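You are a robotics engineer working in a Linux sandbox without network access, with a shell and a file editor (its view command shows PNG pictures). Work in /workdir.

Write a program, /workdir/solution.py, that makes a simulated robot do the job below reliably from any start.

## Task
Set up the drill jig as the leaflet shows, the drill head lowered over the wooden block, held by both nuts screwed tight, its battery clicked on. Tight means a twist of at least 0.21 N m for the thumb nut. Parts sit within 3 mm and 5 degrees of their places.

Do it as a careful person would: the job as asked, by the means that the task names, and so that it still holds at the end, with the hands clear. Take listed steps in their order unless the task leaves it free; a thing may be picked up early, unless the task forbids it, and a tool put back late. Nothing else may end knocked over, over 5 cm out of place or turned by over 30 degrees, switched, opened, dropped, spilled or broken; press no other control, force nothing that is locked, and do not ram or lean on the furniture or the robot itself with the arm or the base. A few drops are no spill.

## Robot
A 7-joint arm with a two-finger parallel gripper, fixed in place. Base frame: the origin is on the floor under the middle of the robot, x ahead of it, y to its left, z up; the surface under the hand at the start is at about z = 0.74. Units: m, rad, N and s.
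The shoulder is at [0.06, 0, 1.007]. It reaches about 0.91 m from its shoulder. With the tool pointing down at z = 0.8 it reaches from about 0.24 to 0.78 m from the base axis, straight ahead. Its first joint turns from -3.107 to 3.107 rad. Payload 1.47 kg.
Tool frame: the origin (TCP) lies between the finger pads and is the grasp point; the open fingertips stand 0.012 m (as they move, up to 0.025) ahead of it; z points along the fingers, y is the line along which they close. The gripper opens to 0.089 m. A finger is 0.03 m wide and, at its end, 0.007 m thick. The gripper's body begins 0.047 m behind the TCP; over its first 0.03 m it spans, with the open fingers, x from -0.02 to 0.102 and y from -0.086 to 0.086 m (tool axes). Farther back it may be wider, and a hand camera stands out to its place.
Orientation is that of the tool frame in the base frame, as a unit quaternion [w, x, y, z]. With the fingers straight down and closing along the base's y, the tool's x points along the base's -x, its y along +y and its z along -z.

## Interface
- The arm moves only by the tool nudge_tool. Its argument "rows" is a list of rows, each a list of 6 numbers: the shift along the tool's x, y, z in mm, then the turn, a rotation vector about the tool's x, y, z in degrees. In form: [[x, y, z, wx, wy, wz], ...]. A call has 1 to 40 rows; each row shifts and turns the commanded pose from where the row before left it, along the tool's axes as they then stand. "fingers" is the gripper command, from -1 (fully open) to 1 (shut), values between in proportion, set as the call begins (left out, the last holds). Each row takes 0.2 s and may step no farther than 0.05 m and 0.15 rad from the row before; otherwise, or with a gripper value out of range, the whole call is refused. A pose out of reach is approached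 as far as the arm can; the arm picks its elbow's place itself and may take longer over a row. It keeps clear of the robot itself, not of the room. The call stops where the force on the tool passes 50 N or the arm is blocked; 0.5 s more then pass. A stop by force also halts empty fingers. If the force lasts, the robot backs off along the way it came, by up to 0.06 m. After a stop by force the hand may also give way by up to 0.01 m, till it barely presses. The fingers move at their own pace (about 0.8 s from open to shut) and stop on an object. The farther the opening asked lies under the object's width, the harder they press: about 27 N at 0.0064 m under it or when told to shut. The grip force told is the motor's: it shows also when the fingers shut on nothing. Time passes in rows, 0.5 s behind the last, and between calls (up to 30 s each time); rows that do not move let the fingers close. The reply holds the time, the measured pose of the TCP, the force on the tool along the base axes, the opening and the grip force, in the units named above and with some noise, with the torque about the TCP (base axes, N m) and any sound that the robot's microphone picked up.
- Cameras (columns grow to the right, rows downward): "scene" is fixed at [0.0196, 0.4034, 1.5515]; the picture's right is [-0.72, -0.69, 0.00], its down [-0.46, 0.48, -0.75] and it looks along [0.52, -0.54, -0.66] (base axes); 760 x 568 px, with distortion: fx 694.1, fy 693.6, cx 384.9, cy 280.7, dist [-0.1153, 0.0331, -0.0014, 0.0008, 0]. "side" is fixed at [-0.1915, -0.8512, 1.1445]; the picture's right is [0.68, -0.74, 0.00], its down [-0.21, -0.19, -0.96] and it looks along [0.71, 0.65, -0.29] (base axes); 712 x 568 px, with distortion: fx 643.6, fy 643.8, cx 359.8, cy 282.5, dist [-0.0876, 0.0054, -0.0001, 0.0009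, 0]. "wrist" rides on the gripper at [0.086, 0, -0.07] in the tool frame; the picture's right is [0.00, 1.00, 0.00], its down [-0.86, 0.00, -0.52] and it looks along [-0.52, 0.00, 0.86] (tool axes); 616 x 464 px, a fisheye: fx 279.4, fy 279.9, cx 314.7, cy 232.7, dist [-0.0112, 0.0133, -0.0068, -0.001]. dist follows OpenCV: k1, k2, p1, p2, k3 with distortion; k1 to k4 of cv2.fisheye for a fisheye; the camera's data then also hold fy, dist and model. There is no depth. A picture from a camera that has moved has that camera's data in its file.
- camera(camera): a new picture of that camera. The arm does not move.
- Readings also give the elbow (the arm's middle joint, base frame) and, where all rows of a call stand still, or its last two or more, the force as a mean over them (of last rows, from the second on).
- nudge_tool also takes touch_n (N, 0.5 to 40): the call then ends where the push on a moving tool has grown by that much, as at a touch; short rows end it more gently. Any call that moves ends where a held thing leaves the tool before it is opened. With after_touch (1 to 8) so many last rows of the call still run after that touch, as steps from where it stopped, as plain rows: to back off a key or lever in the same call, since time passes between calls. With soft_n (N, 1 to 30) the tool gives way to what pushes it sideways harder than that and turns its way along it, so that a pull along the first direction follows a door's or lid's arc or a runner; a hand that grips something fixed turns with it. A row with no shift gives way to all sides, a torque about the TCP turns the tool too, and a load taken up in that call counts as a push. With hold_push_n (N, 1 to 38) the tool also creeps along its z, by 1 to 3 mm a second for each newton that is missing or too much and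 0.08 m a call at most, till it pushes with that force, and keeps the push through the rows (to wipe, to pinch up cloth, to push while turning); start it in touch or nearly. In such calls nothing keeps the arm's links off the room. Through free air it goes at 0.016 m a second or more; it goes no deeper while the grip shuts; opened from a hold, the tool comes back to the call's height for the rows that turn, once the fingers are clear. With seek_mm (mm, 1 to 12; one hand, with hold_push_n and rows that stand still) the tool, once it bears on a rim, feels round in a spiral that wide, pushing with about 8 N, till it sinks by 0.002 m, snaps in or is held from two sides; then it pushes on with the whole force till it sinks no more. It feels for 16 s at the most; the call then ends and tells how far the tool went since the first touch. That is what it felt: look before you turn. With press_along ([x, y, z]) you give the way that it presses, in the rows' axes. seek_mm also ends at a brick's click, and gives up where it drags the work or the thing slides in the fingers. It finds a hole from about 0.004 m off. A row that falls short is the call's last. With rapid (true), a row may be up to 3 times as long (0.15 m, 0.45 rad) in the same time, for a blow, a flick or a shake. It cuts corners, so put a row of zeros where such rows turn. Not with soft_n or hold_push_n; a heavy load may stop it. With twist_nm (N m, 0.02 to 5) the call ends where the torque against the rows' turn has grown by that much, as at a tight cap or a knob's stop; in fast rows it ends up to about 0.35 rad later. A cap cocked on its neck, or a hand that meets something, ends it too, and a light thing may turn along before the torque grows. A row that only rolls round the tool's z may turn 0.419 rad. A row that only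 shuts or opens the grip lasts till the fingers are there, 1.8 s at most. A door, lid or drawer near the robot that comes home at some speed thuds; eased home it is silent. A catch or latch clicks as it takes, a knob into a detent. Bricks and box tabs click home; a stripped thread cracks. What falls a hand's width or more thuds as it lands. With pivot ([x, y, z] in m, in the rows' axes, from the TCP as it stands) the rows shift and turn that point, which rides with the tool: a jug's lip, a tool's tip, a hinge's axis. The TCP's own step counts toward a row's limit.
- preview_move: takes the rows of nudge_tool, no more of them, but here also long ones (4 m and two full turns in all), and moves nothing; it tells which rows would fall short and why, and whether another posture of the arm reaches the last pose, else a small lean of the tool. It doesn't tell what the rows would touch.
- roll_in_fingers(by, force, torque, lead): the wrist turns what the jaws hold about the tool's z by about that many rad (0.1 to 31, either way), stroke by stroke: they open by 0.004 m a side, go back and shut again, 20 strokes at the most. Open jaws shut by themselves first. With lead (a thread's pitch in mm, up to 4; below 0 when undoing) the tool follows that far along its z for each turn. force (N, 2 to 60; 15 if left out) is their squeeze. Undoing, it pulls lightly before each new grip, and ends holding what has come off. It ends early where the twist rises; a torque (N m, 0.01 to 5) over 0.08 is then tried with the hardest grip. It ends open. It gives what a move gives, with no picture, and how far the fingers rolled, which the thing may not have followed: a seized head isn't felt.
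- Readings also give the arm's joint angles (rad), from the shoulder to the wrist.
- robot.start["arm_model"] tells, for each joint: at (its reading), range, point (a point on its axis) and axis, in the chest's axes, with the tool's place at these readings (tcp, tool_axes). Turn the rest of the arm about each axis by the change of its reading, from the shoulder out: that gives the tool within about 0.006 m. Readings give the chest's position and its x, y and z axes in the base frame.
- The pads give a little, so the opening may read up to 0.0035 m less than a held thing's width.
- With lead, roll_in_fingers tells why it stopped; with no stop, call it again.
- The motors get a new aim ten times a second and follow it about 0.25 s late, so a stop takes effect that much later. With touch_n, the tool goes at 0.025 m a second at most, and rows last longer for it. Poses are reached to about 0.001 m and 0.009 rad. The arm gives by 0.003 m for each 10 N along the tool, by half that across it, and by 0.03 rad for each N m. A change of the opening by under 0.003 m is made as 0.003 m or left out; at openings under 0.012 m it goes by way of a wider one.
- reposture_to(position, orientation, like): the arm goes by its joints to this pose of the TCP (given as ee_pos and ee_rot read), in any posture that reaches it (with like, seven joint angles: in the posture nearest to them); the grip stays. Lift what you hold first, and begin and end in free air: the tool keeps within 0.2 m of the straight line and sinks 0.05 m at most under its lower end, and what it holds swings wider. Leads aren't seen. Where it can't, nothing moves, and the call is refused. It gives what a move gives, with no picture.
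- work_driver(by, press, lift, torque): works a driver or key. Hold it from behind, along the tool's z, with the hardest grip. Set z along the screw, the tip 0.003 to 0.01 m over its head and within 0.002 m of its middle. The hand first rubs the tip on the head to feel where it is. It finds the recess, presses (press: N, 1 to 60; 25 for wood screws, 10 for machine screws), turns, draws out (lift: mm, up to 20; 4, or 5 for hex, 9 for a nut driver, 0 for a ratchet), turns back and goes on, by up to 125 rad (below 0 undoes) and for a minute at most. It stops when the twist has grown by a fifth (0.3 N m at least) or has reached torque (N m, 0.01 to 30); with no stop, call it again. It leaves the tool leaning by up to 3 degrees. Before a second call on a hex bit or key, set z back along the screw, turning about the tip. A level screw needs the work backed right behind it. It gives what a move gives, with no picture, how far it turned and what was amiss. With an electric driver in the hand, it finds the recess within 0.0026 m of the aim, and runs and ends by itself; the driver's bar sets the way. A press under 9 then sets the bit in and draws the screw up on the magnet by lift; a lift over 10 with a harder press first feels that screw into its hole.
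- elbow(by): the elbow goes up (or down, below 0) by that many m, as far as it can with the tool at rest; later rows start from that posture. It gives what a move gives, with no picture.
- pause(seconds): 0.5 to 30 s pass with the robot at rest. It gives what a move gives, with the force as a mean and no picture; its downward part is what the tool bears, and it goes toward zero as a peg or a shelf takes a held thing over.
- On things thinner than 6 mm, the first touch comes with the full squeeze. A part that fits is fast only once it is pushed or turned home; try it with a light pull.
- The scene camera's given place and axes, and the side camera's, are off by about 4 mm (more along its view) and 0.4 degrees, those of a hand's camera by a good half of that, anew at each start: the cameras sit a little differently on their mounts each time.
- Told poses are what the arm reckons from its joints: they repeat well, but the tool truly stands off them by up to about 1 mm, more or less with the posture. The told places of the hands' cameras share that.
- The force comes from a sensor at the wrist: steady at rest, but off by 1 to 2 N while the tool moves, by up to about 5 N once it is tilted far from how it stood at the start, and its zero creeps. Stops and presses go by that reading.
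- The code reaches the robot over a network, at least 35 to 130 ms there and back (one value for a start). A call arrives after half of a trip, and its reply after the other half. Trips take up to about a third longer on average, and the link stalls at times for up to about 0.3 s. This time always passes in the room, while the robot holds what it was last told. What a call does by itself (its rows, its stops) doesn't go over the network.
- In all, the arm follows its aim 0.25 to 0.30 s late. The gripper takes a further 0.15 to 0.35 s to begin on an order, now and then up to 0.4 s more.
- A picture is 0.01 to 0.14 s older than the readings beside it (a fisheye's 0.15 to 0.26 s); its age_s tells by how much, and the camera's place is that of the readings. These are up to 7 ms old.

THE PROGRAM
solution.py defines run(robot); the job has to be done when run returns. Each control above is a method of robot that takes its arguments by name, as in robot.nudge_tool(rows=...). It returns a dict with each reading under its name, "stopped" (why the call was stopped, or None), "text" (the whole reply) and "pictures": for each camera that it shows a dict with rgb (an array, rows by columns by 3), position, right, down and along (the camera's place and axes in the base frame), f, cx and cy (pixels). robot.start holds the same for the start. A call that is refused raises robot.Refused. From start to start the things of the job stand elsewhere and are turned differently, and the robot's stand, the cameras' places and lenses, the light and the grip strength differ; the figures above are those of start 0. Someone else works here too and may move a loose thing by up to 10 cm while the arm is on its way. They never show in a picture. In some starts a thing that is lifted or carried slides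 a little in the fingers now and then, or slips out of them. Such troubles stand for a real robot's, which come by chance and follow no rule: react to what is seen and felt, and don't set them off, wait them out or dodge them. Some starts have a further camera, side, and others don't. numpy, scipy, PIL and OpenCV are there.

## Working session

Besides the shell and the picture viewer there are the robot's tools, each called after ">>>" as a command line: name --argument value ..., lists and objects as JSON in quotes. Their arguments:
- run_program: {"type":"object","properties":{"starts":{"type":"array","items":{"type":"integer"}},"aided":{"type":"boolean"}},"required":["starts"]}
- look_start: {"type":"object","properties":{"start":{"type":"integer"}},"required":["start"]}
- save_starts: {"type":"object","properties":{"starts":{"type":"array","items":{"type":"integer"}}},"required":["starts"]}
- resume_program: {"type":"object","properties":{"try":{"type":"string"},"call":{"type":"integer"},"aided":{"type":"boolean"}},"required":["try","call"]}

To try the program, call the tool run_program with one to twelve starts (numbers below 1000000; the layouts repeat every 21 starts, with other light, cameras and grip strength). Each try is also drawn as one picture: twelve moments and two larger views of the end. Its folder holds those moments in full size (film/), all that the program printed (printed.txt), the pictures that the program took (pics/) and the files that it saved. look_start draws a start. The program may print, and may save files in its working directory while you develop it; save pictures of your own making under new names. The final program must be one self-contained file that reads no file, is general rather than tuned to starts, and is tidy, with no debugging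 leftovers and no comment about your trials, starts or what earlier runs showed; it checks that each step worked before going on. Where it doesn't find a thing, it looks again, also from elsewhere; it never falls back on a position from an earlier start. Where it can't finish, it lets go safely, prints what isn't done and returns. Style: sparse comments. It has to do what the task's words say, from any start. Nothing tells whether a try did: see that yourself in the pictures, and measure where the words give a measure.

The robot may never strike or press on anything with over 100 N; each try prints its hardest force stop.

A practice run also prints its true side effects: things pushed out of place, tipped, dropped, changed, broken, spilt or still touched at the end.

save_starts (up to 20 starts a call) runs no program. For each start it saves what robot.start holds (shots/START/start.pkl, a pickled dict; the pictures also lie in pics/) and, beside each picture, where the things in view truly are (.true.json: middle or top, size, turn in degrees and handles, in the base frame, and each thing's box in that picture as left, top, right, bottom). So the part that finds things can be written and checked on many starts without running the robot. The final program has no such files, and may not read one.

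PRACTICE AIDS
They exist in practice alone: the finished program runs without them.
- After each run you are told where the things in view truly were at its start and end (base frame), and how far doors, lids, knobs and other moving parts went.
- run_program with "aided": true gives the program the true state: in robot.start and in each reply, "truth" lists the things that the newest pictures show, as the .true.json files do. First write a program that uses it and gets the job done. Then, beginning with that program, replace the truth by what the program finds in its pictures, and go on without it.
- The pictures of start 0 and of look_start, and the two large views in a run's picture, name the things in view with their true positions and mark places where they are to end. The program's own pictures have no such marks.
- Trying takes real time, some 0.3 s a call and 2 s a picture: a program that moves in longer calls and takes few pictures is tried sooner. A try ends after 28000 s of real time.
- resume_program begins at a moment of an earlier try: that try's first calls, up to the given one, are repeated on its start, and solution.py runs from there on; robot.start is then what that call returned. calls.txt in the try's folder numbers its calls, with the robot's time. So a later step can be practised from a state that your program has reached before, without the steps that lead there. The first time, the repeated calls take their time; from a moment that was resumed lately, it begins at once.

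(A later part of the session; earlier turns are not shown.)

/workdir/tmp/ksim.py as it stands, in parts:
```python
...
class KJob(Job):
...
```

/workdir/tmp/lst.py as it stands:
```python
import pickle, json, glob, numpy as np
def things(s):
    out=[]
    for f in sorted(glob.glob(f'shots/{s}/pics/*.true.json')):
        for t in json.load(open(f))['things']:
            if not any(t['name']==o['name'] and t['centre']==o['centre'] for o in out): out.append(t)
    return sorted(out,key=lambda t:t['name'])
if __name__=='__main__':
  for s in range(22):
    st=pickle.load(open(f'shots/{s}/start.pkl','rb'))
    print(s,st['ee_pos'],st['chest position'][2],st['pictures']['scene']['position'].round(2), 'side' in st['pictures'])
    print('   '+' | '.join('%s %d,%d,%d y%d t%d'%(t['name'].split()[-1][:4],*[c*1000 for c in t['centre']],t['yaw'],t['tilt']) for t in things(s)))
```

```bash
cd /workdir && cat src/e_arm.py
```

```text
# ---------------------------------------------------------------- the arm

STILL = [0] * 6


def line(A, B, speed=0.15, rate=35):
    """The poses from A to B, one for each row, at this speed (m/s) and rate (degrees/s)."""
    distance, degrees = gap(A, B)
    count = int(max(distance / speed, degrees / rate) / 0.2) + 1
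    return [blend(A, B, s) for s in np.linspace(0, 1, count + 1)[1:]]


class Arm:
    """The robot's controls. T is the measured pose; aim is the commanded one, from which rows count."""

    def __init__(self, robot):
        self.robot, self.chain = robot, Chain(robot.start)
        self.note(robot.start)
        self.aim, self.opening = self.T, OPEN
        self.lens = Lens(robot.start["pictures"]["wrist"], self.T)

    def note(self, reply):
        self.reply, self.stopped = reply, reply.get("stopped") or ""
        self.T = pose(reply["ee_pos"], Rotation.from_quat(np.roll(reply["ee_rot"], -1)).as_matrix())
        self.q, self.width = np.array(reply["joint angles"]), reply["width"]
        self.touched = "as much as was asked" in self.stopped

    def call(self, control, **arguments):
        try:
            self.note(getattr(self.robot, control)(**arguments))
        except self.robot.Refused as refusal:
            raise Trouble(f"the robot refused a move: {refusal}") from None
        if self.stopped or control == "roll_in_fingers":
            self.aim = self.T

    def follow(self, poses, **options):
        """Goes through the poses, one to a row; tells whether it got to the last without a touch."""
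        for first in range(0, len(poses), 40):
            way = [self.aim] + poses[first:first + 40]
            steps = [inv(a) @ b for a, b in zip(way, way[1:])]
            rows = [[*(s[:3, 3] / MM), *np.degrees(rotvec(s[:3, :3]))] for s in steps]
            self.call("nudge_tool", rows=np.round(rows, 4).tolist(), **options)
            if self.touched:
                passed = [blend(a, b, s) for a, b in zip(way, way[1:]) for s in np.linspace(0, 1, 9)]
                self.aim = min(passed, key=lambda T: norm(T[:3, 3] - self.T[:3, 3]))
                return False
            if self.stopped:
                raise Trouble(self.stopped.split(";")[0])
            if "out of reach" in self.reply["text"] and gap(self.T, way[-1])[0] > 3 * MM:
                self.swing_to(self.T, self.q)
                raise Trouble("the arm fell short of its aim")
            self.aim = way[-1]
        return True

    def move(self, target, speed=0.15, **options):
        return self.follow(line(self.aim, target, speed), **options)

    def feel(self, by, force, speed=0.008):
        """Moves up or down by so much; tells whether this force stopped it."""
        return not self.move(shifted(self.aim, by * Z), speed, touch_n=force)

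    def seek(self):
        self.call("nudge_tool", rows=[STILL] * 4, hold_push_n=8, seek_mm=4, press_along=(-self.T[2, :3]).tolist())
        self.aim = self.T

    def swing_to(self, target, q):
        quaternion = np.roll(Rotation.from_matrix(target[:3, :3]).as_quat(), 1)
        self.call("reposture_to", position=target[:3, 3].tolist(), orientation=quaternion.tolist(), like=q.tolist())
        if self.stopped:
            raise Trouble(self.stopped.split(";")[0])
        self.aim = target

    def set_opening(self, width):
        if width != self.opening:
            self.call("nudge_tool", rows=[STILL] * 2, fingers=float(np.clip(1 - 2 * width / OPEN, -1, 1)))
            self.opening = width

    def rest(self):
        self.call("pause", seconds=0.5)

    def look(self):
        self.rest()
        picture = self.robot.camera(camera="wrist")["pictures"]["wrist"]
        return View(self.lens, picture, self.T[:3, 3], self.width)


# ---------------------------------------------------------------- room to move

@functools.cache
def hand_points(width_mm):
    """Test points on the hand, and the room that each needs."""
    parts = [(apply(T, piece.skin(pitch * MM)), need * MM) for piece, T, pitch, need in hand_pieces(width_mm * MM)]
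    return np.vstack([p for p, _ in parts]), np.hstack([np.full(len(p), need) for p, need in parts])


def carried(poses, points):
    return points @ poses[:, :3, :3].transpose(0, 2, 1) + poses[:, None, :3, 3]


def room(points, need, things, floor=-np.inf, far=0.03):
    """For each row of points, the least room to spare."""
    spare = np.minimum((points[..., 2] - floor - need).min(1), far)
    low, high = points.min(1), points.max(1)
    reach = far + np.max(need)
    for thing in things:
        near = norm(np.clip(thing.p, low, high) - thing.p) < thing.shape.radius + reach
        if near.any():
            spare[near] = np.minimum(spare[near], (thing.distance(points[near], reach) - need).min(1))
    return spare


def hand_room(poses, width, things, floor=-np.inf, stride=1):
    points, need = hand_points(round(width / MM))
    return room(carried(np.array(poses), points[::stride]), need[::stride], things, floor)


def part_room(poses, shape, things, floor=-np.inf):
    return room(carried(np.array(poses), shape.skin[::2]), 0, things, floor)


def link_room(chain, q, things):
    joints = chain.forward(q)[1]
    forearm = joints[:, None, 3] + np.linspace(0, 1, 9)[:, None] * (joints[:, None, 5] - joints[:, None, 3])
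    return room(forearm, np.linspace(0.11, 0.06, 9), things, BENCH)


def awkwardness(chain, q):
    """Grows as joints near their ends and as the arm stretches out or swings its elbow aside."""
    slack = np.minimum(q - chain.low, chain.high - q).min(1)
    return np.maximum(0.6 - slack, 0) * 2 + np.maximum(0.9 - q[:, 3], 0) * 2 + np.abs(q[:, 2]) + np.maximum(0.3 - np.abs(q[:, 5]), 0)


# ---------------------------------------------------------------- grasps

# Faces to pinch: closing axis, width, their span across that axis and along z, the depth worth having (mm).
FIT_GRIPS = {
    "pin": [(Y, 14, (0, 0), (-12, 20), 20)],
    "sleeve": [(Y, 21.6, (0, 0), (19, 49.5), 22)],
    "washer": [(Y, 23, (0, 0), (-2.5, 2.5), 4.6)],
    "nut": [(Y, 29.6, (0, 0), (-2.4, 8), 10.4)],
    "board": [(Y, 50, (-16, 16), (-6, 6), 11)],
    "block": [(Y, 50, (-16, 16), (-9, 9), 15)],
    "battery": [(Y, 42, (-19, 19), (-17, 17), 22), (X, 40, (-20, 20), (-17, 17), 22)],
    "head": [(X, 50, (-23, 23), (11, 67), 36)],
}
# Further faces, good only for setting a part down elsewhere, and for sliding the heavy head along the bench.
GRIPS = {
    "fit": {},
    "fetch": {"board": [(Y, 50, (s * 18, s * 50), (-6, 6), 11) for s in BOTH],
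              "block": [(Y, 50, (s * 18, s * 50), (-9, 9), 15) for s in BOTH],
              "sleeve": [(Y, 21.6, (0, 0), (-15, 15), 22)]},
    "slide": {"head": [(X, 28, (0, 0), (-20, -7), 20), (X, 18, (0, 0), (-36, -20), 20)]
              + [(Z, 18, (x - 14, x + 14), (-15, 15), 22) for x in (-78, -50, 50, 78)]},
}
STEEPEST = 68


def pinches(face, closing):
    """Tool poses that pinch the faces along this closing line, each with the pose once they lie flat, and its cost."""
    axis, width, across, along, worth = face
    sideways, upward = (X, Y) if axis[2] else (np.cross(axis, Z), Z)
    flat = lattice((min(across), along[0]), (max(across), along[1]), worth / 14).reshape(-1, 2)
    ample = np.sum((flat[:, 1] > along[1] - worth - 0.01) & (np.abs(flat[:, 0] - np.mean(across)) < 14.5))
    points = flat @ np.array([sideways, upward]) + 2 * axis[2] * Z
    middle = points.mean(0)
    points = np.array([points - middle + s * width / 2 * axis for s in BOTH])
    askew = angle(axis, closing)
    pitches = np.arange(-180, 180, 7.5)
    for pitch in pitches if askew else np.union1d(pitches, [-25, -20, -12, -10, -5, 5, 10, 12, 20, 25]):
        z = turn(axis, pitch) @ -upward
        square = np.stack([np.cross(axis, z), axis, z], 1)
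        R = swing(axis, closing) @ square
        x, _, ahead = np.moveaxis(points @ R, -1, 0)
        for aside in (0, -6, 6, -11, 11):
            on_pad = np.abs(x - aside) < 14.5
            first = np.where(on_pad, ahead, 99).min(1).max()
            for share in (0.4, 0.55, 0.7, 0.82, 0.92, 1.0, 1.15, 1.3, 1.5):
                depth = first + worth * share
                held = np.sum(on_pad & (ahead < depth) & (ahead > depth - 40), 1).min() / ample
                if held > 0.3:
                    tcp = np.array([aside * MM, 0, depth * MM - fingertip(width * MM)])
                    cost = 3 * abs(1 - held) + abs(aside) / 10 + abs(share - 1.1) / 3 + askew / 10
                    yield pose(middle * MM + R @ tcp, R), pose(middle * MM + square @ tcp, square), cost


class Grasps:
    """All the ways to take a kind of part, in the part's frame; a family differs only by the part's symmetry."""

    def __init__(self, kind, purpose):
        rows = []
        for number, face in enumerate(FIT_GRIPS[kind] + GRIPS[purpose].get(kind, [])):
            axis, width = face[:2]
            across = [a for a in ([X] if kind in ROUND else np.eye(3)) if not a @ axis and purpose != "fit"]
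            for closing in [axis] + [turn(a, s * by) @ axis for a in across for s in BOTH for by in (7, 14, 24)]:
                rows += [(G, H, width * MM, cost + (number >= len(FIT_GRIPS[kind]))) for G, H, cost in pinches(face, closing)]
        spins = np.array([pose(R=turn(Z, s)) for s in range(0, 360, 10 if kind in ROUND else 180)])
        G, H, widths, costs = map(np.array, zip(*rows))
        self.approach, self.hold = ((spins @ poses[:, None]).reshape(-1, 4, 4) for poses in (G, H))
        self.widths, self.costs, self.families = (np.repeat(a, len(spins)) for a in (widths, costs, np.arange(len(G))))


grasps = functools.lru_cache(4)(Grasps)


class Transfer:
    """A way to take a thing to a goal: the grasp, the openings before and after, and the arm's postures."""

    def __init__(self, options, i, opening, q):
        self.approach, self.hold = options.approach[i], options.hold[i]
        self.width, self.family = options.widths[i], options.families[i]
        self.opening, self.q = opening, q
        self.purpose = self.goal = self.goal_q = self.release = None


def rising(T, height):
    return [shifted(T, h * Z) for h in np.linspace(0, height, int(height / 0.012) + 2)]


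def batches(indices, size):
    return np.array_split(indices, len(indices) // size + 1) if len(indices) else []


class Planner:
    def __init__(self, chain, thing, others):
        self.chain, self.thing, self.others = chain, thing, others

    def picks(self, purpose, allowed=None):
        """Grasps that can be taken where the thing lies, best first."""
        options = grasps(self.thing.kind, purpose)
        T, widths = self.thing.T @ options.approach, options.widths
        lean = angle(T[:, :3, 2], -Z)
        lowest = T[:, 2, 3] + T[:, 2, 2] * fingertip(widths) - np.abs(T[:, 2, 0]) * 0.0155 - np.abs(T[:, 2, 1]) * widths / 2
        tipped = np.abs(T[:, 2, 1] - options.hold[:, :3, 1] @ self.thing.T[2, :3])
        spare = np.minimum(self.chain.spare_reach(T), self.chain.spare_reach(shifted(T, 0.04 * Z)))
        usable = (lean < STEEPEST) & (lowest > BENCH + 0.4 * MM) & (spare > 5 * MM) & (tipped < 0.27)
        if allowed:
            usable &= allowed(options.hold)
        facing = angle(T[:, :2, 0], T[:, :2, 3] - self.chain.shoulder[:2])
        costs = options.costs + lean / 25 + 3 * tipped + (facing / 180) ** 3 * 0.3 + np.maximum(0.025 - spare, 0) * 60
        for many in batches(np.flatnonzero(usable)[np.argsort(costs[usable])][:20000], 400):
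            for width in np.unique(widths[many]):
                some = many[widths[many] == width]
                for few in batches(some[hand_room(T[some], width, self.others, BENCH, 17) > 0], 60):
                    for _, i, opening, q in sorted(self.free_picks(few, T, width), key=lambda f: f[0] + costs[f[1]]):
                        yield Transfer(options, i, opening, q)

    def free_picks(self, batch, T, width):
        batch = batch[hand_room(T[batch], width, self.others, BENCH) > 0]
        for slack in np.minimum(np.array([16, 28, 40, 10, 6]) * MM, OPEN - width):
            if not len(batch):
                break
            spare = hand_room(T[batch], width + slack, self.others)
            fits = (spare > 0) & (hand_room(T[batch], width + slack, [], BENCH) > 0)
            fits &= hand_room(T[batch], width + slack, [self.thing]) > 1.5 * MM
            if fits.any():
                q, reached = self.chain.solve(T[batch[fits]])
                reached &= link_room(self.chain, q, self.others) > 0
                extra = awkwardness(self.chain, q) + np.maximum(1 - spare[fits] / 0.006, 0) + max(0.016 - slack, 0) * 60
                yield from ((e, i, width + slack, a) for e, i, a, ok in zip(extra, batch[fits], q, reached) if ok)
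            batch = batch[~fits]

    def is_free(self, poses):
        """Whether the thing gets through these poses without pushing into its neighbours."""
        now = part_room([self.thing.T], self.thing.shape, self.others)[0]
        return part_room(poses, self.thing.shape, self.others).min() > min(now - MM, 2 * MM)

    def can_approach(self, way):
        above = rising(self.thing.T @ way.approach, 0.1)
        return hand_room(above, way.opening, self.others + [self.thing]).min() > 0

    def place(self, way, goals, lift):
        """Completes the transfer with the best of the goals that its hold can serve."""
        T = goals @ way.hold
        usable = (angle(T[:, :3, 2], -Z) < STEEPEST) & (self.chain.spare_reach(T) > 0.01)
        if usable.any():
            usable[usable] = hand_room(T[usable], way.width, self.others, BENCH) > 0
        if not usable.any():
            return False
        goals, T = goals[usable], T[usable]
        q, reached = self.chain.solve(T)
        high, reached_high = self.chain.solve(shifted(T, lift * Z), q)
        reached &= reached_high & (link_room(self.chain, q, self.others) > 0)
        tight = np.maximum(1 - hand_room(shifted(T, 4 * MM * Z), way.width + 8 * MM, self.others) / 0.006, 0)
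        costs = awkwardness(self.chain, q) + awkwardness(self.chain, high) + tight + np.abs(q[:, 6]) / 30
        for i in np.flatnonzero(reached)[np.argsort(costs[reached])][:8]:
            around = self.others + [Thing(self.thing.kind, goals[i])]
            for slack in (16 * MM, 8 * MM):
                if hand_room(rising(T[i], lift), way.width + slack, around).min() > 0:
                    way.goal, way.goal_q, way.release = goals[i], q[i], way.width + slack
                    return True
        return False

    def carry(self, purpose, goal_sets, lift, allowed=None):
        """A transfer through the air to a goal from the first set that will do."""
        hopeless = set()
        ups = np.unique(np.round(np.vstack(goal_sets)[:, 2, :3], 3), axis=0)

        def suits(holds):
            return (angle(holds[:, None, :3, 2], -ups) < STEEPEST).any(1) & (allowed(holds) if allowed else True)

        for way in self.picks(purpose, suits):
            if way.family in hopeless or not self.can_approach(way):
                continue
            if not self.is_free(rising(self.thing.T @ way.approach @ inv(way.hold), 0.1)[purpose == "fit":]):
                continue
            if any(self.place(way, goals, lift) for goals in goal_sets):
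                way.purpose = purpose
                return way
            hopeless.add(way.family)
            if len(hopeless) > 120:
                break
        return None

    def slide(self):
        """A way to pull the thing along the bench to where it lies nearer and more freely."""
        thing, best = self.thing, (np.inf, None)
        body = max(thing.shape.pieces, key=lambda piece: piece.half.prod()).centre

        def hardship(poses):
            spots = carried(poses, body[None])[:, 0]
            free = np.min([other.distance(spots + 0.03 * Z, 0.07) for other in self.others], 0)
            return np.maximum(norm(spots[:, :2] - self.chain.shoulder[:2]), 0.68) - free

        for way in itertools.islice(filter(self.can_approach, self.picks("slide")), 0, 120, 3):
            T = thing.T @ way.approach
            if not self.is_free([T @ inv(way.hold)]):
                continue
            moves = list(itertools.product(range(0, 360, 20), (0.04, 0.08, 0.12, 0.16, 0.2), range(-60, 61, 20)))
            ends = np.array([pose(T[:3, 3] + turn(Z, b) @ X * far, turn(Z, yaw) @ T[:3, :3]) for b, far, yaw in moves])
            costs = hardship(ends @ inv(way.hold)) + np.abs(moves) @ [0, 0.05, 1e-4]
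            good = (costs < min(best[0], hardship(thing.T[None])[0]) - 0.015) & (self.chain.spare_reach(ends) > 0.01)
            for i in np.flatnonzero(good)[np.argsort(costs[good])]:
                path = np.array(line(T, ends[i], 0.05, 25))
                if self.is_free(path @ inv(way.hold)) and hand_room(path, way.width + 0.012, self.others, stride=3).min() > 0:
                    q, reached = self.chain.solve(path, way.q)
                    if reached.all() and link_room(self.chain, q, self.others).min() > 0 and self.place(
                            way, ends[i][None] @ inv(way.hold), 0.05):
                        way.purpose, best = "slide", (costs[i], way)
                        break
        return best[1]
```

```bash
cd /workdir && cat src/f_seats.py src/g_place.py
```

```text
# ---------------------------------------------------------------- the leaflet's steps

class Seat:
    """A part's place on the jig, how far above it the part first meets the jig, and where it may be let go (mm)."""

    def __init__(self, kind, place, entry, releases=(0,)):
        self.kind, self.T, self.entry = kind, pose(np.array(place) * MM), entry * MM
        self.releases = np.array(releases) * MM
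        self.thing = None
        # How far short of its goal the part may stop, and the sideways steps (mm) to try where it catches.
        self.slack = {"battery": 3.8, "nut": 4.5}.get(kind, 2.5) * MM
        self.taps = [(0, 0)]
        if kind in WOOD:
            self.taps = [(1.2, 0), (-1.2, 0), (0, 1.2), (0, -1.2), (2.4, 0), (-2.4, 0)]
        if kind == "battery":
            self.taps = [(1.5, 0), (-1.5, 0)]

    def goals(self, jig):
        """Sets of poses in which the part may be let go, the lowest first."""
        # Wood that leans toward the fences takes the hand camera's bracket past the post.
        lean = turn(X, -7 * (self.kind in WOOD))
        spins = np.array([pose(R=turn(Z, a)) for a in range(0, 360, 15 if self.kind in ROUND else 180)])
        return [jig.T @ self.T @ pose(release * Z, lean) @ spins for release in self.releases]

    def entry_over(self, jig, goal):
        return (jig.T @ self.T)[2, 3] + self.entry - goal[2, 3]

    def allows(self, G):
        """Which grasps suit the way this part goes in."""
        pitch = angle(G[:, :3, 2], -Z)
        if self.kind in WOOD:
            return (pitch > 7) & (pitch < 16) & (G[:, 2, 0] < 0)
        return pitch < {"washer": 39, "nut": 31, "battery": 26, "sleeve": 61, "pin": 53, "head": 61}[self.kind]


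def leaflet_steps():
    posts = [s * POST for s in BOTH]
    return ([Seat("pin", (x, y, 12), 12, (0, 4)) for x, y in PIN_HOLES]
            + [Seat("board", (0, 0, 6), 33, (3,)), Seat("block", (0, 0, 21), 21, (3,))]
            + [Seat("sleeve", (x, 0, 49.5), POST_TOP) for x in posts]
            + [Seat("head", (0, 0, 106), POST_TOP - 99)]
            + [Seat("washer", (x, 0, 119.5), POST_TOP - 117, (1, 6, 12)) for x in posts]
            + [Seat("nut", (x, 0, 130), POST_TOP - 122, (8,)) for x in posts]
            + [Seat("battery", (0, 0, 189.6), 6)])


# ---------------------------------------------------------------- getting about and keeping track

DOWN = np.diag([1.0, -1, -1])
AREA = np.array([0.16, -0.84]), np.array([0.96, 0.6])
CLEAR = 0.024


class Workplace:
    """What is known of the things on the bench, and the moves and looks that keep it up to date."""

    def __init__(self, robot):
        self.arm = Arm(robot)
        self.chain, self.lens = self.arm.chain, self.arm.lens
        self.things, self.jig, self.bare = [], None, None
        self.held, self.way = None, None

    def besides(self, thing):
        return [t for t in self.things if t is not thing]

    def loose(self, kinds=PARTS):
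        return [t for t in self.things if t.kind in kinds and not t.fitted]

    def missing(self, kind):
        return PARTS[kind] - sum(t.kind == kind for t in self.things + [self.held] if t)

    def bearing(self, point):
        return heading(point[:2] - self.chain.shoulder[:2])

    def spare(self, poses):
        """The room that the hand, and what it holds, has in each pose."""
        spare = hand_room(poses, self.arm.width, self.things, BENCH, 3)
        if self.held:
            spare = np.minimum(spare, part_room(poses @ inv(self.way.hold), self.held.shape, self.things, BENCH))
        return spare

    def free_above(self, T, q):
        """The lowest pose over this one that has room all round, or the roomiest in reach, and its posture."""
        poses = np.array(rising(T, 0.33))
        postures, reached = self.chain.solve(poses, q)
        reached[0] = True
        best = np.argmax(np.where(np.cumprod(reached), np.minimum(self.spare(poses), CLEAR), -1))
        return poses[best], postures[best]

    def route(self, start, end):
        """Postures to pass through: the arm rears back at the shoulder as far as it must to clear everything."""
        ends = self.spare(self.chain.forward(np.array([start, end]))[0]).min()
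        best = (0.0, None)
        for back in sorted(itertools.product((0, 0.12, 0.25, 0.4, 0.6), repeat=2), key=sum):
            stops = [start, start - back[0] * np.eye(7)[1], end - back[1] * np.eye(7)[1], end]
            q = np.vstack([np.linspace(a, b, int(np.abs(b - a) @ [30, 30, 20, 20, 15, 15, 5]) + 2)
                           for a, b in zip(stops, stops[1:])])
            spare = min(self.spare(self.chain.forward(q)[0]).min(), link_room(self.chain, q, self.things).min() + 0.02)
            if spare > best[0]:
                best = spare, [stop for stop, by in zip(stops[1:], back) if by]
            if spare > 0.75 * min(ends, CLEAR):
                break
        if best[1] is None:
            raise Trouble("there is no free way for the arm")
        return best[1]

    def rise(self):
        above = self.free_above(self.arm.T, self.arm.q)[0]
        if gap(above, self.arm.T)[0] > MM:
            self.arm.move(above)

    def travel(self, target, q=None):
        """Brings the hand to free air above the pose."""
        postures, reached = self.chain.solve(target[None], q)
        if not reached[0]:
            raise Trouble("a place is out of reach")
        above, end = self.free_above(target, postures[0])
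        self.rise()
        for stop in self.route(self.arm.q, end):
            self.arm.swing_to(self.chain.forward(stop[None])[0][0], stop)
        self.arm.swing_to(above, end)

    def look_down(self, spot, height):
        """A view from over the spot, or from as near it as the arm gets with ease."""
        outward, poses, costs = turn(Z, self.bearing(spot)), [], []
        for lean, by in itertools.product((28, 10, -8), np.arange(-0.4, 0.31, 0.025)):
            R = outward @ turn(Y, -lean) @ DOWN
            poses.append(pose(np.append(spot[:2], BENCH + height) + by * outward[:, 0] - R @ self.lens.mount[:3, 3], R))
            costs.append(10 * abs(by) + (28 - lean) / 40)
        q, reached = self.chain.solve(np.array(poses))
        best = np.argmin(np.where(reached, costs + 3 * awkwardness(self.chain, q), np.inf))
        self.travel(poses[best], q[best])
        return self.arm.look()

    def look_round(self, spot, height, distance, bearings):
        return [self.look_down(spot + turn(Z, self.bearing(spot) + b) @ X * distance, height) for b in bearings]

    def look_everywhere(self, again):
        """Views of all the bench in reach; the second time they are taken from other places."""
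        rings = [(0.62, (-48, -16, 16)), (0.4, (40, -10, -60))] if again else [(0.45, (-55, -15, 35)), (0.7, (22, -10, -42))]
        return [self.look_down(self.chain.shoulder + turn(Z, b) @ X * radius, 0.35)
                for radius, bearings in rings for b in bearings]

    def survey(self):
        views = []
        for again in (False, True):
            views += self.look_everywhere(again)
            self.lens.learn_bench(views)
            self.things += find({"jig": 1}, Floor(views, [], *AREA, 4 * MM))
            if self.things:
                break
        else:
            raise Trouble("the jig is not to be seen")
        self.jig = self.things[0]
        self.jig.T[2, 3] = BENCH + PLATE * MM
        self.things += filter(None, [find_leaflet(views, np.array([0.6, -0.5]), np.array([1.15, 0.5]))])
        close = []
        for yaw in (-135, -45, 45, 135):
            R = turn(Z, self.bearing(self.jig.p) + yaw) @ DOWN
            self.travel(pose(self.jig.p + 0.19 * Z - 0.02 * R[:, 0], R))
            close.append(self.arm.look())
        calibrate(self.lens, self.jig, close + nearest_views(views, self.jig.p, 2), [])
        views += close
        tall = find({"head": 1, "sleeve": 2}, Floor(views, self.things, *AREA, 3 * MM), 0.6)
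        self.things += find(dict.fromkeys(RACKS, 1), Floor(views, self.things + tall, *AREA, 3 * MM), 0.6)
        self.search(views, *AREA)
        self.bare = bare_bench(Floor(views, [], *AREA, 0.01), self.things)
        log_world(self)

    def search(self, views, low, high):
        for kind in filter(self.missing, PARTS):
            floor = Floor(views, self.things, low, high, (2 if SHAPES[kind].radius < 0.04 else 3) * MM)
            found = find({kind: self.missing(kind)}, floor)
            log("search", kind, [(t.p * 1000, round(float(t.score), 2), err(t)) for t in found]) if self.bare is not None else 0
            self.things += found

    def recheck(self, views, spot):
        """Forgets loose things that these views show to be gone, and seeks what is missing round the spot."""
        for thing in self.loose():
            if is_gone(thing, views, self.besides(thing)):
                log("GONE", thing.kind, thing.p * 1000, err(thing))
                self.things.remove(thing)
        self.search(views, spot[:2] - 0.25, spot[:2] + 0.25)

    def inspect(self, thing):
        """Looks closely at a loose thing from both sides; tells whether it is still there."""
        views = self.look_round(thing.p, thing.p[2] - BENCH + 0.19, 0.07, (100, -100))
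        self.recheck(views, thing.p)
        if thing in self.things:
            score, seen = settle(thing.kind, look_alikes(thing.kind, thing.T), views, self.besides(thing))
            log("inspect", thing.kind, score, twist(thing.T, seen.T) * SC, "err", err(seen))
            if score > 0.7:
                thing.T = resting(seen)
                return views
            self.things.remove(thing)
        return []

    def seek_lost(self, kind, spot):
        """Looks for a part that has gone: near the spot first, then everywhere."""
        wanted = self.missing(kind)
        if wanted and spot is not None:
            self.recheck(self.look_round(spot, 0.3, 0.1, (180, 60, -60)), spot)
        views = []
        for again in (False, True):
            if wanted and self.missing(kind) >= wanted:
                views += self.look_everywhere(again)
                self.search(views, *AREA)
```

```bash
cd /workdir && cat src/h_job.py; cat tmp/tail.py
```

```text
# ---------------------------------------------------------------- the job

TIGHT, THREAD_PITCH = 0.33, 1.25


class Job(Workplace):
    def __init__(self, robot):
        super().__init__(robot)
        self.seats = leaflet_steps()

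    def planner(self, thing):
        return Planner(self.chain, thing, self.besides(thing))

    def free_goals(self, thing):
        """Sets of poses in which the part would lie handy on free bench, the best spot first."""
        spots, clearance = self.bare
        for other in self.besides(thing):
            clearance = np.minimum(clearance, other.distance(spots, 0.3) - 0.3 * other.shape.high[2])
        reach = norm(spots[:, :2] - self.chain.shoulder[:2])
        worth = np.minimum(clearance, thing.shape.radius + 0.06) - np.abs(reach - 0.42) / 3 - norm(spots - thing.p) / 12
        rests = [ON_SIDE, ON_SIDE.T] if thing.kind == "head" else [UP]
        for _ in range(3):
            spot = spots[np.argmax(worth)]
            worth = np.where(norm(spots - spot) < 0.08, -1, worth)
            yield np.array([pose(spot + height_of_middle(thing.kind, R) * Z, turn(Z, yaw) @ R)
                            for R in rests for yaw in range(0, 360, 15)])

    def plan(self, thing, seat):
        """A transfer to the seat, or else to a handier place."""
        planner = self.planner(thing)
        way = (planner.carry("fit", seat.goals(self.jig), seat.entry + 0.02, seat.allows)
               or planner.carry("fetch", list(self.free_goals(thing)), 0.06) or planner.slide())
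        if not way:
            raise Trouble(f"there is no way to take hold of the {thing.kind}")
        return way

    def holding(self):
        return self.held and self.arm.width > self.way.width - 5 * MM

    def pick(self, thing, way):
        arm = self.arm
        self.travel(shifted(thing.T @ way.approach, 0.03 * Z), way.q)
        view = arm.look()
        self.recheck([view], thing.p)
        was = thing.T
        met = align(thing, [view], self.besides(thing), stiffness((2, 2, 0.2), (0.2, 0.2, 3)))
        log("pick", thing.kind, way.purpose, "lean %.0f pitch %.0f askew %.0f" % (angle((was @ way.approach)[:3, 2], -Z), angle(way.hold[:3, 2], -Z), gap(way.hold, way.approach)[1]), met, twist(was, thing.T) * SC, "err", err(thing))
        if thing not in self.things or gap(was, thing.T)[0] > 3 * MM:
            raise Trouble(f"the {thing.kind} has moved")
        T = thing.T @ way.approach
        arm.set_opening(way.opening)
        high, low = shifted(T, (arm.aim[2, 3] - T[2, 3] - 5 * MM) * Z), shifted(T, 4 * MM * Z)
        arm.follow([high] + line(high, low, 0.025) + line(low, T, 0.008), touch_n=5)
        if gap(arm.T, T)[0] > 2.5 * MM:
            raise Trouble(f"the fingers met something on their way to the {thing.kind}")
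        arm.set_opening(0)
        log("  width", arm.width / MM, arm.reply["ft_force"], twist(T, arm.T) * SC)
        if not -4 * MM < arm.width - way.width < 4 * MM + gap(way.hold, way.approach)[1] * 0.6 * MM:
            arm.set_opening(way.opening)
            raise Trouble(f"the fingers missed the {thing.kind}")
        self.things.remove(thing)
        self.held, self.way = thing, way
        way.hold = way.hold @ pose((inv(T) @ arm.T)[:3, 3] * [1, 0, 1])

    def check_hold(self):
        """Looks whether the part has slid in the fingers, and corrects the hold; tells whether it has."""
        arm, thing, way = self.arm, self.held, self.way
        view = arm.look()
        if not self.holding():
            raise Trouble(f"the {thing.kind} slipped out of the fingers")
        thing.T = arm.T @ inv(way.hold)
        seen = fit_in_hand(thing, view, self.things)
        log("  held", np.kron(np.eye(2), arm.T[:3, :3].T) @ twist(thing.T, seen.T) * SC, "prior err", err(thing), "err", err(seen))
        if not has_slid(thing, seen, view):
            return False
        log("  SLID")
        thing.T, way.hold = seen.T, inv(seen.T) @ arm.T
        return True

    def descend(self, target, slow_at):
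        """Lowers the hand toward the pose until it gets there or touches; gives the height that is left."""
        arm = self.arm
        height, poses = arm.aim[2, 3] - target[2, 3], []
        while height > 0:
            height -= (1.6 if np.abs(height - np.array(slow_at)).min() < 6 * MM else 5) * MM
            poses.append(shifted(target, max(height, 0) * Z))
        arm.follow(poses, touch_n=3.5)
        log("  down", arm.touched, twist(target, arm.T) * SC, arm.reply["ft_force"])
        return arm.T[2, 3] - target[2, 3]

    def insert(self, seat):
        """Lowers the held part into its seat, feeling its way where it catches; tells whether it got there."""
        arm, way = self.arm, self.way
        target = middle = way.goal @ way.hold
        entry = seat.entry_over(self.jig, way.goal)
        taps, caught, seeks = [], np.inf, 2
        while True:
            height = self.descend(target, (0, entry, entry - 0.026))
            if height < seat.slack:
                return True
            if caught - height > 3 * MM:
                caught, middle, taps = height, target, list(seat.taps)
            if taps:
                target = shifted(middle, self.jig.T[:3, :2] @ taps.pop(0) * MM)
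                arm.follow([shifted(arm.aim, 3 * MM * Z), shifted(target, (height + 3 * MM) * Z)])
                continue
            if not seeks:
                return False
            seeks -= 1
            arm.seek()
            log("  SEEK", arm.stopped[:60], twist(target, arm.T) * SC)
            target = shifted(target, (arm.T[:3, 3] - target[:3, 3]) * [1, 1, 0])

    def hover(self, goal_sets, height):
        """Carries the part to this height over its goal, choosing the goal anew if the part has slid."""
        way = self.way
        for _ in range(4):
            goal = way.goal
            self.travel(shifted(goal @ way.hold, height(goal) * Z), way.goal_q)
            if self.check_hold():
                planner = self.planner(self.held)
                if not any(planner.place(way, goals, height(goal)) for goals in [goal[None], *goal_sets]):
                    raise Trouble(f"the {self.held.kind} has slid too far in the fingers")
            if np.allclose(goal, way.goal):
                break
        self.arm.move(shifted(way.goal @ way.hold, height(way.goal) * Z), 0.08)

    def let_go(self):
        self.held.T = self.arm.T @ inv(self.way.hold)
        self.things.append(self.held)
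        self.held = None
        self.arm.set_opening(self.way.release)
        self.rise()

    def set_down(self):
        self.hover(list(self.free_goals(self.held)), lambda goal: 0.025)
        self.descend(shifted(self.way.goal @ self.way.hold, -5 * MM * Z), (3 * MM,))
        self.let_go()

    def put_in(self, seat):
        for _ in range(3):
            self.hover(seat.goals(self.jig), lambda goal: seat.entry_over(self.jig, goal) + 0.015)
            if self.insert(seat) and (seat.kind != "battery" or self.click()):
                self.let_go()
                return
        raise Trouble(f"the {seat.kind} would not go in")

    def click(self):
        """Pushes the battery home; tells whether it then withstands a light pull."""
        arm = self.arm
        for force in (26, 34):
            arm.feel(-0.03, force)
            log("  press", arm.touched, twist(self.way.goal @ self.way.hold, arm.T) * SC, arm.reply["ft_force"])
            home = arm.T[2, 3]
            arm.feel(6 * MM, 3, 0.004)
            log("  pull", arm.touched, (arm.T[2, 3] - home) / MM, arm.reply["ft_force"])
            if arm.T[2, 3] < home + 1.5 * MM:
                arm.feel(-0.03, force)
                return True
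        return False

    def screw(self, seat):
        """Runs the nut down its thread and tightens it."""
        arm = self.arm
        over = (self.jig.T @ seat.T)[:3, 3] + (fingertip(0.03) + 5 * MM) * Z
        T = pose(over, self.jig.T[:3, :3] @ DOWN)
        arm.set_opening(0.04)
        self.travel(T)
        arm.move(T, 0.025, touch_n=6)
        for _ in range(5):
            arm.call("roll_in_fingers", by=25, force=15, torque=TIGHT, lead=THREAD_PITCH)
            log("  roll", arm.reply["fingers rolled"], twist(T, arm.T) * SC)
            if arm.stopped:
                break
        self.rise()

    def recover(self):
        """After a mishap: sets down what is still held, or seeks what has dropped."""
        arm, dropped = self.arm, self.held
        arm.rest()
        if self.holding():
            self.rise()
            if not any(self.planner(self.held).place(self.way, goals, 0.04) for goals in self.free_goals(self.held)):
                raise Trouble(f"there is no place to set the {self.held.kind} down")
            self.set_down()
        elif dropped:
            self.held = None
            self.rise()
            arm.set_opening(OPEN)
            self.seek_lost(dropped.kind, arm.T[:3, 3])

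    def fit(self, seat):
        arm, spot = self.arm, None
        for _ in range(8):
            try:
                self.recover() if self.held else self.rise()
                arm.set_opening(OPEN)
                if not self.loose([seat.kind]):
                    self.seek_lost(seat.kind, spot)
                if not self.loose([seat.kind]):
                    raise Trouble(f"no {seat.kind} is to be seen")
                thing = min(self.loose([seat.kind]), key=lambda t: norm(t.p - self.chain.shoulder))
                spot = thing.p
                if not self.inspect(thing):
                    continue
                way = self.plan(thing, seat)
                self.pick(thing, way)
                if way.purpose == "slide":
                    arm.move(way.goal @ way.hold, 0.025, touch_n=15)
                    self.let_go()
                    continue
                arm.move(shifted(arm.aim, 0.02 * Z), 0.04)
                if way.purpose == "fetch":
                    self.set_down()
                    continue
                self.put_in(seat)
            except Trouble as trouble:
                log("TROUBLE", trouble)
                snapshot(self)
                continue
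            thing.T, thing.fitted, seat.thing = self.jig.T @ seat.T, True, thing
            if seat.kind == "nut":
                self.screw(seat)
            view = arm.look()
            was = thing.T
            met = align(thing, [view], self.besides(thing), stiffness((0.5, 0.5, 5), 3))
            log("  seated", met, colour_match(thing, [view], self.besides(thing)), twist(was, thing.T) * SC, "-true", err(Thing(thing.kind, was)))
            thing.T = was
            return
        raise Trouble(f"the {seat.kind} would not go into its place")


def run(robot):
    job = Job(robot)
    job.survey()
    for seat in job.seats:
        job.fit(seat)


# ======== dev tail
import pickle, time, traceback
np.set_printoptions(precision=2, suppress=True, linewidth=250)
SC = np.array([1000] * 3 + [57.3] * 3)
KIND={'waste board':'board','wooden block':'block','stop pin':'pin','depth sleeve':'sleeve','thick washer':'washer','small drill head':'head','thumb nut':'nut','battery pack':'battery'}
DEV = dict(n=0, pics=0, truth=[], t=0, out=None, log=[])
def log(*a):
    if DEV['out'] is None: DEV['out'] = open('log.txt', 'w')
    print('%d/%d/%.0fs' % (DEV['n'], DEV['pics'], DEV['t']), *[round(float(x), 2) if isinstance(x, (float, np.floating)) else x for x in a], file=DEV['out'], flush=True)
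def err(th):
    c = [th.p - t['centre'] for t in DEV['truth'] if KIND.get(t['name']) == th.kind]
    return (min(c, key=norm) * 1000).round(1) if c else None
def log_world(job):
    snapshot(job)
    log('jig', job.jig.p * 1000, heading(job.jig.T[:3, 0]), 'mount', twist(job.lens.told, job.lens.mount) * SC)
    log(' | '.join('%s %d,%d,%d %.2f' % (t.kind, *(t.p * 1000), getattr(t, 'score', 0)) for t in job.things))
def snapshot(job):
    DEV.setdefault('snaps', []).append((DEV['n'], DEV['pics'], [(t.kind, t.T, t.fitted) for t in job.things], job.arm.q))
    if not DEV.get('replay'): pickle.dump(DEV['snaps'], open('snaps.pkl', 'wb'))
def slim(r):
    return {**r, 'pictures': {n: {k: v for k, v in p.items() if k != 'rgb'} for n, p in (r.get('pictures') or {}).items()}}
class Spy:
    def __init__(self, robot):
        self.r, self.start, self.Refused = robot, robot.start, robot.Refused
    def __getattr__(self, name):
        def f(**k):
            DEV['n'] += 1
            try: r = getattr(self.r, name)(**k)
            except self.Refused as e:
                DEV['log'].append((name, k, str(e))); log('REFUSED', name, e); raise
            DEV['log'].append((name, k, slim(r)))
            if r.get('pictures'): DEV['pics'] += 1; DEV['truth'] = r.get('truth', [])
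            DEV['t'] = r.get('time_s', DEV['t'])
            if r.get('stopped') and 'touch_n' not in k: log('STOP', name, r['stopped'])
            for key in r:
                if 'sound' in key or 'heard' in key: log('SOUND', key, r[key])
            return r
        return f
_run = run
def run(robot):
    t0 = time.process_time()
    try: _run(Spy(robot))
    except Exception:
        log(traceback.format_exc()); print('EXC', traceback.format_exc().splitlines()[-1][:150])
    finally:
        log('cpu', time.process_time() - t0)
        if not DEV.get('replay'): pickle.dump((slim(robot.start), DEV['log']), open('log.pkl', 'wb'))
```

```bash
cd /workdir && cat tmp/ksim.py tmp/dev.py tmp/sub.py; ls runs | tail -30; ls shots | head -50
```

```text
"""kinematic dry run of the planning layer"""
from dev import *
OUT=[]
def log(*a):
    if a[0]=='pick': OUT.append(a[1][:3]+{'fit':'','fetch':'F','slide':'S'}[a[2]]+':'+'/'.join(re.findall(r'\d+',a[3])).replace('0/0/0','-'))
    if a[0]=='TROUBLE':
        OUT.append('<%s>'%a[1])
        if os.environ.get('RAISE'): raise a[1]
err=snapshot=lambda t:None
align=lambda *a,**k:1
colour_match=lambda *a:1
fit_in_hand=lambda t,*a:t
has_slid=lambda *a:False
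class KArm:
    def __init__(s,st):
        s.chain=Chain(st); s.T=s.aim=tool_of(st); s.q=np.array(st['joint angles']); s.width=OPEN; s.lens=Lens(st['pictures']['wrist'],s.T); s.reply={'ft_force':0,'fingers rolled':0}; s.touched=False; s.stopped='rose to the torque'
    def follow(s,P,**k):
        for T in P[2::3]+P[-1:]:
            q,ok=s.chain.solve(T[None],s.q)
            if not ok[0]: raise Trouble('short')
            if abs(q[0]-s.q).max()>.5: OUT.append('JUMP')
            s.q=q[0]; s.T=s.aim=T
        return True
    move=Arm.move
    def swing_to(s,T,q): s.T=s.aim=T; s.q=q
    def set_opening(s,w): s.width=w or s.job.last.width
    def look(s): return None
    def rest(s): pass
    def call(s,*a,**k): pass
Arm=KArm
class KJob(Job):
    def recheck(s,*a): pass
    def click(s): return True
    def is_seated(s,*a,**k): return True
    def inspect(s,thing): s.look_round(thing.p, thing.p[2] - BENCH + 0.19, 0.07, (100, -100)); return [1]
    def pick(s,thing,way):
        s.last=way
        if way.purpose!='fit': IMS.append(cam.label(topview(s.things,thing.p,.25,330,(thing.T@way.approach,way.opening)),'%s %s'%(s.name,way.purpose)))
        super().pick(thing,way)
IMS=[]
def dry(s,W,only=None):
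    st=pickle.load(open(f'/workdir/shots/{s}/start.pkl','rb')); j=KJob(st); j.arm.job=j; j.name=s; j.things+=W; j.jig=W[0]
    g=lattice((.2,-.8,.74),(.95,.55,.74),.01).reshape(-1,3); j.bare=g,np.min([g[:,0]-.19,g[:,1]+.81,.56-g[:,1]],0)
    OUT.clear(); j.look_everywhere(False)
    for seat in j.seats:
        t0=time.time()
        if only and seat.kind not in only:
            t=j.loose([seat.kind])[0]; t.T=j.jig.T@seat.T; t.fitted=True; seat.thing=t; continue
        try: j.fit(seat)
        except Trouble as e:
            if os.environ.get('RAISE'): raise
            OUT[-7:]=['FAIL']; t=j.held or j.loose([seat.kind])[0]
            if j.held: j.things.append(t); j.held=None
            t.T=j.jig.T@seat.T; t.fitted=True; seat.thing=t; j.arm.swing_to(tool_of(st),np.array(st['joint angles']))
        if time.time()-t0>12: OUT.append('(%.0fs)'%(time.time()-t0))
    print(s,*[o for o in OUT if not o.endswith(':-') and o[3:]!=':10/10/0'],flush=True)
if __name__=='__main__':
    for s in map(int,sys.argv[1:]): dry(s,best_world(s),os.environ.get('ONLY'))
    if IMS: cam.sheet(IMS,4,'/workdir/tmp/k%s.png'%sys.argv[1])
import sys,pickle,glob,json,time,os
sys.path.insert(0,'/workdir/tmp')
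for f in sorted(glob.glob('/workdir/src/*.py')): exec(compile(open(f).read(),f,'exec'))
import cam
from lst import things as true_things
np.set_printoptions(precision=2,suppress=True,linewidth=200)
STARTS=[0,1,3,4,5,7,9,10,12,15,17,20]
KIND={'waste board':'board','wooden block':'block','stop pin':'pin','depth sleeve':'sleeve','thick washer':'washer','small drill head':'head','thumb nut':'nut','battery pack':'battery'}
def tool_of(r):
    q=r['ee_rot']; return pose(r['ee_pos'],Rotation.from_quat(q[1:]+q[:1]).as_matrix())
def survey(s):
    st=pickle.load(open(f'/workdir/shots/{s}/start.pkl','rb')); L=pickle.load(open(f'/workdir/runs/008_start{s}/log.pkl','rb'))
    lens=Lens(st['pictures']['wrist'],tool_of(st)); V=[View(lens,c,r['ee_pos'],r['width']) for r,c,_ in L]; lens.learn_bench(V[:6])
    return lens,V,L
def true_jig(s):
    o=np.mean([t['centre'] for t in true_things(s%21) if 'sleeve' in t['name']],0)-[.08,.35,0]
    return pose([o[0],o[1],.756],turn(Z,-90))
def true_world(s):
    J=true_jig(s); W=[Thing('jig',J)]
    for k,d in (('stand',(75,-255)),('tray',(-15,-260)),('sleeve rack',(80,350)),('pin rack',(80,220))): W.append(Thing(k,shifted(J,np.array([*d,-16])*MM)))
    for t in true_things(s%21):
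        th=Thing(KIND[t['name']],pose(t['centre'],turn(Z,t['yaw'])@turn(X,t['tilt']))); th.tilt=t['tilt']; W.append(th)
    return W
def overlay(v,things,P=None,half=.1,N=400,others=()):
    if P is None: k=1; c=np.array([308,232]); im=v.image.copy(); sz=(616,464)
    else:
        c=v.pixels(np.asarray(P,float)); k=N/2/(half/v.pixel_size(P)); sz=(N,N)
        im=cv2.warpAffine(v.image,np.array([[k,0,N/2-k*c[0]],[0,k,N/2-k*c[1]]]),sz,flags=cv2.INTER_CUBIC)
    im=(255*(im.clip(0,255)/255.)**0.7).astype('uint8')
    for t in things:
        for a in (v.outline(t,[o for o in others if o is not t],pitch=min(2.5,5/k))[1]-c)*k+np.array(sz)/2: cv2.circle(im,(int(round(a[0])),int(round(a[1]))),0,(0,255,255),-1)
    return im
SC = np.array([1000] * 3 + [57.3] * 3)
def runlog(name):
    return pickle.load(open(rundir(name)+'/log.pkl','rb'))
def rundir(name): return sorted(glob.glob(f'/workdir/runs/{name}'))[-1]
def withpic(name,k,r):
    f=sorted(glob.glob(rundir(name)+'/pics/*_wrist.png'),key=lambda f:int(os.path.basename(f).split('_')[0]))[k]
    return {**r,'pictures':{'wrist':{**r['pictures']['wrist'],'rgb':cv2.imread(f)[...,::-1].copy()}}}
STD={'time_s','ee_pos','ee_rot','ft_force','torque','width','grip_force','joint angles','elbow','chest position','chest axes','text','pictures','truth','mean force',"joints allow a turn about the tool's z of"}
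def calls(name,a,b):
    st,L=runlog(name); T=tool_of(st); t=0
    for i,(n,k,r) in enumerate(L,1):
        if n=='camera' or isinstance(r,str): continue
        A=T
        for row in k.get('rows',[]): A=A@pose(np.array(row[:3])*MM,spin(np.radians(row[3:])))
        if n=='reposture_to': A=tool_of(dict(ee_pos=k['position'],ee_rot=k['orientation']))
        N=tool_of(r)
        if a<=i<=b: print(i,n[:5],len(k.get('rows',[])),'%.1fs'%(r['time_s']-t),{x:np.round(y,2).tolist() for x,y in k.items() if x not in('rows','position','orientation','like','seconds')},'ask',(twist(T,A)*SC)[:3].round(1),'err',(twist(A,N)*SC).round(1),'F',np.round(r.get('mean force',r['ft_force']),1),'w%.1f'%(r['width']*1000),'Mz',r['torque'][2],{x:str(y)[:110] for x,y in r.items() if x not in STD and y is not None and not x.startswith('stopped in')} or '')
        T=N; t=r['time_s']
def runviews(name,mount=None):
    """lens, {picture number: view} with .truth"""
    st,L=runlog(name); st=withpic(name,0,st); lens=Lens(st['pictures']['wrist'],tool_of(st)); V={}; last=st
    for i,(n,k,r) in enumerate(L,1):
        if isinstance(r,str): continue
        if n!='camera': last=r; continue
        j=len(V)+1; V[j]=View(lens,withpic(name,j,r)['pictures']['wrist'],np.array(last['ee_pos']),last['width']); V[j].truth=r.get('truth',[]); V[j].width=last['width']; V[j].call=i
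    lens.learn_bench([V[j] for j in range(1,7)])
    l=open(rundir(name)+'/log.txt').read(); m=np.array(re.search(r'mount \[(.*?)\]',l).group(1).split(),float)/SC
    lens.mount=twisted(lens.told,m); return lens,V
def truth_thing(v,kind,near=None):
    t=min((t for t in v.truth if KIND.get(t['name'])==kind),key=lambda t:norm(t['centre']-(v.tool[:3,3] if near is None else near)))
    return Thing(kind,pose(t['centre'],turn(Z,t['yaw'])@turn(X,t['tilt'])))
import re
def topview(W,c,half,N=400,hand=None):
    im=np.full((N,N,3),235,np.uint8); k=N/2/half
    px=lambda p:np.rint(np.stack([N/2-(p[...,1]-c[1])*k,N/2-(p[...,0]-c[0])*k],-1)).astype(np.int32)
    col=dict(grey=(120,120,120),blue=(70,110,200),brass=(220,180,40),brown=(120,70,40),wood=(220,190,140),red=(200,30,30),orange=(240,120,20))
    P=[(apply(t.T,p.skin(.004)),col[p.colour]) for t in W for p in t.shape.pieces]
    for s,cl in sorted(P,key=lambda p:p[0][:,2].max()):
        h=cv2.convexHull(px(s)); cv2.fillConvexPoly(im,h,cl); cv2.polylines(im,[h],True,(0,0,0))
    for r in (.724,.8,.87): cv2.circle(im,tuple(map(int,px(np.array([.06,0,0])))),int(r*k),(255,0,0))
    cv2.line(im,tuple(map(int,px(np.array([.06,0,0])))),(N//2,N//2),(0,160,0))
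    if hand is not None:
        for p,T,_,_ in hand_pieces(hand[1]): cv2.polylines(im,[cv2.convexHull(px(apply(hand[0]@T,p.skin(.01))))],True,(255,0,255))
    return im
def best_world(s):
    W=true_world(s); f=f'/workdir/tmp/world{s}.pkl'
    W[4].T=shifted(W[0].T,np.array([70,215,-16])*MM)
    if os.path.exists(f):
        for k,T in pickle.load(open(f,'rb')):
            if k=='leaflet': W.append(Thing(k,T))
            for w in W:
                if w.kind==k and getattr(w,'tilt',0) and norm(w.p-T[:3,3])<.006: w.T=pose(w.p,T[:3,:3])
    else: W.append(Thing('leaflet',pose([.91,0,.74],turn(Z,-90))@LEAN))
    for w in W:
        if w.kind=='washer' and not w.tilt: w.T[2,3]+=.0005
    return W
def sub(f,*pairs):
    f=__import__('glob').glob(f'/workdir/src/{f}*.py')[0] if len(f)==1 else f
    s=open(f).read()
    for a,b in pairs:
        assert s.count(a)==1,(f,s.count(a),a)
        s=s.replace(a,b)
    open(f,'w').write(s)
def cut(f,start,end,new):
    """replace from start marker up to (not including) end marker"""
    f=__import__('glob').glob(f'/workdir/src/{f}*.py')[0] if len(f)==1 else f
    s=open(f).read(); assert s.count(start)==1,(f,s.count(start),start)
    a=s.index(start); b=s.index(end,a+len(start)) if end else len(s)
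    open(f,'w').write(s[:a]+new+s[b:])
003_start18
004_start18
005_start18
006_start6
007_start0
008_start0
008_start1
008_start10
008_start12
008_start15
008_start17
008_start20
008_start3
008_start4
008_start5
008_start7
008_start9
009_start8
010_start8
011_start8
012_start11
012_start16
012_start19
012_start2
0
1
10
11
12
13
14
15
16
17
18
19
2
20
21
22
23
24
25
26
27
28
29
3
30
31
32
33
34
35
36
37
38
39
4
5
6
7
8
9
```

```bash
cd /workdir && export OMP_NUM_THREADS=1 OPENBLAS_NUM_THREADS=1 && python3 - <<'E'
s=open('tmp/ksim.py').read()
s=s.replace("class KJob(Job):","import dev\nvars(dev).update({k:globals()[k] for k in 'Arm log err snapshot align colour_match fit_in_hand has_slid'.split()})\nclass KJob(Job):")
open('tmp/ksim.py','w').write(s)
E
(timeout 550 python3 tmp/ksim.py 17 15 4 11 0 3 10 5 > tmp/k1.txt 2>&1 &) ; timeout 550 python3 tmp/ksim.py 1 2 7 9 18 12 20 16 > tmp/k2.txt 2>&1; sleep 5; cat tmp/k1.txt tmp/k2.txt
```

```text
17 boa:8/8/0 blo:15/15/0 heaS:30/120/0 heaF:15/105/0 hea:30/60/0 (28s) batF:10/8/7
15 boa:8/8/0 blo:8/8/0 heaF:53/38/7 hea:30/60/0 was:1/38/0 nut:19/30/0 nut:8/8/0 bat:15/15/0
4 pin:25/53/0 boa:8/8/0 blo:15/15/0 heaS:38/90/7 hea:23/60/0 (17s) was:11/23/0
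11 boa:8/8/0 blo:15/15/0 heaF:15/105/0 hea:30/60/0
0 boa:8/8/0 blo:15/15/0 heaF:0/90/0 hea:30/60/0
3 boa:8/8/0 blo:15/15/0 heaS:8/97/0 heaF:0/90/0 hea:30/60/0 (18s) bat:23/23/0
1 boa:8/8/0 blo:15/15/0 hea:38/38/0 was:1/38/0 was:10/38/0 nut:15/15/0 <there is no way to take hold of the battery> FAIL (22s)
2 boaF:7/0/7 FAIL blo:15/15/0 hea:23/23/0
7 boa:8/8/0 blo:15/15/0 hea:60/30/0 was:1/38/0 <there is no way to take hold of the nut> FAIL
9 pin:15/15/0 boa:8/8/0 bloF:7/0/7 blo:8/8/0 hea:59/23/0 was:3/30/0 was:8/8/0 batF:60/60/24
18 boa:8/8/0 blo:15/15/0 hea:30/30/0 was:8/8/0 nut:8/8/0 <there is no way to take hold of the battery> FAIL (15s)
12 boaF:30/30/14 FAIL blo:15/15/0 hea:30/60/0 bat:23/23/0
20 pin:8/8/0 boa:8/8/0 blo:15/15/0 sle:8/8/0 hea:23/60/0 nut:0/8/0 nut:15/15/0
16 boa:8/8/0 blo:15/15/0 hea:15/15/0 was:2/38/0
```

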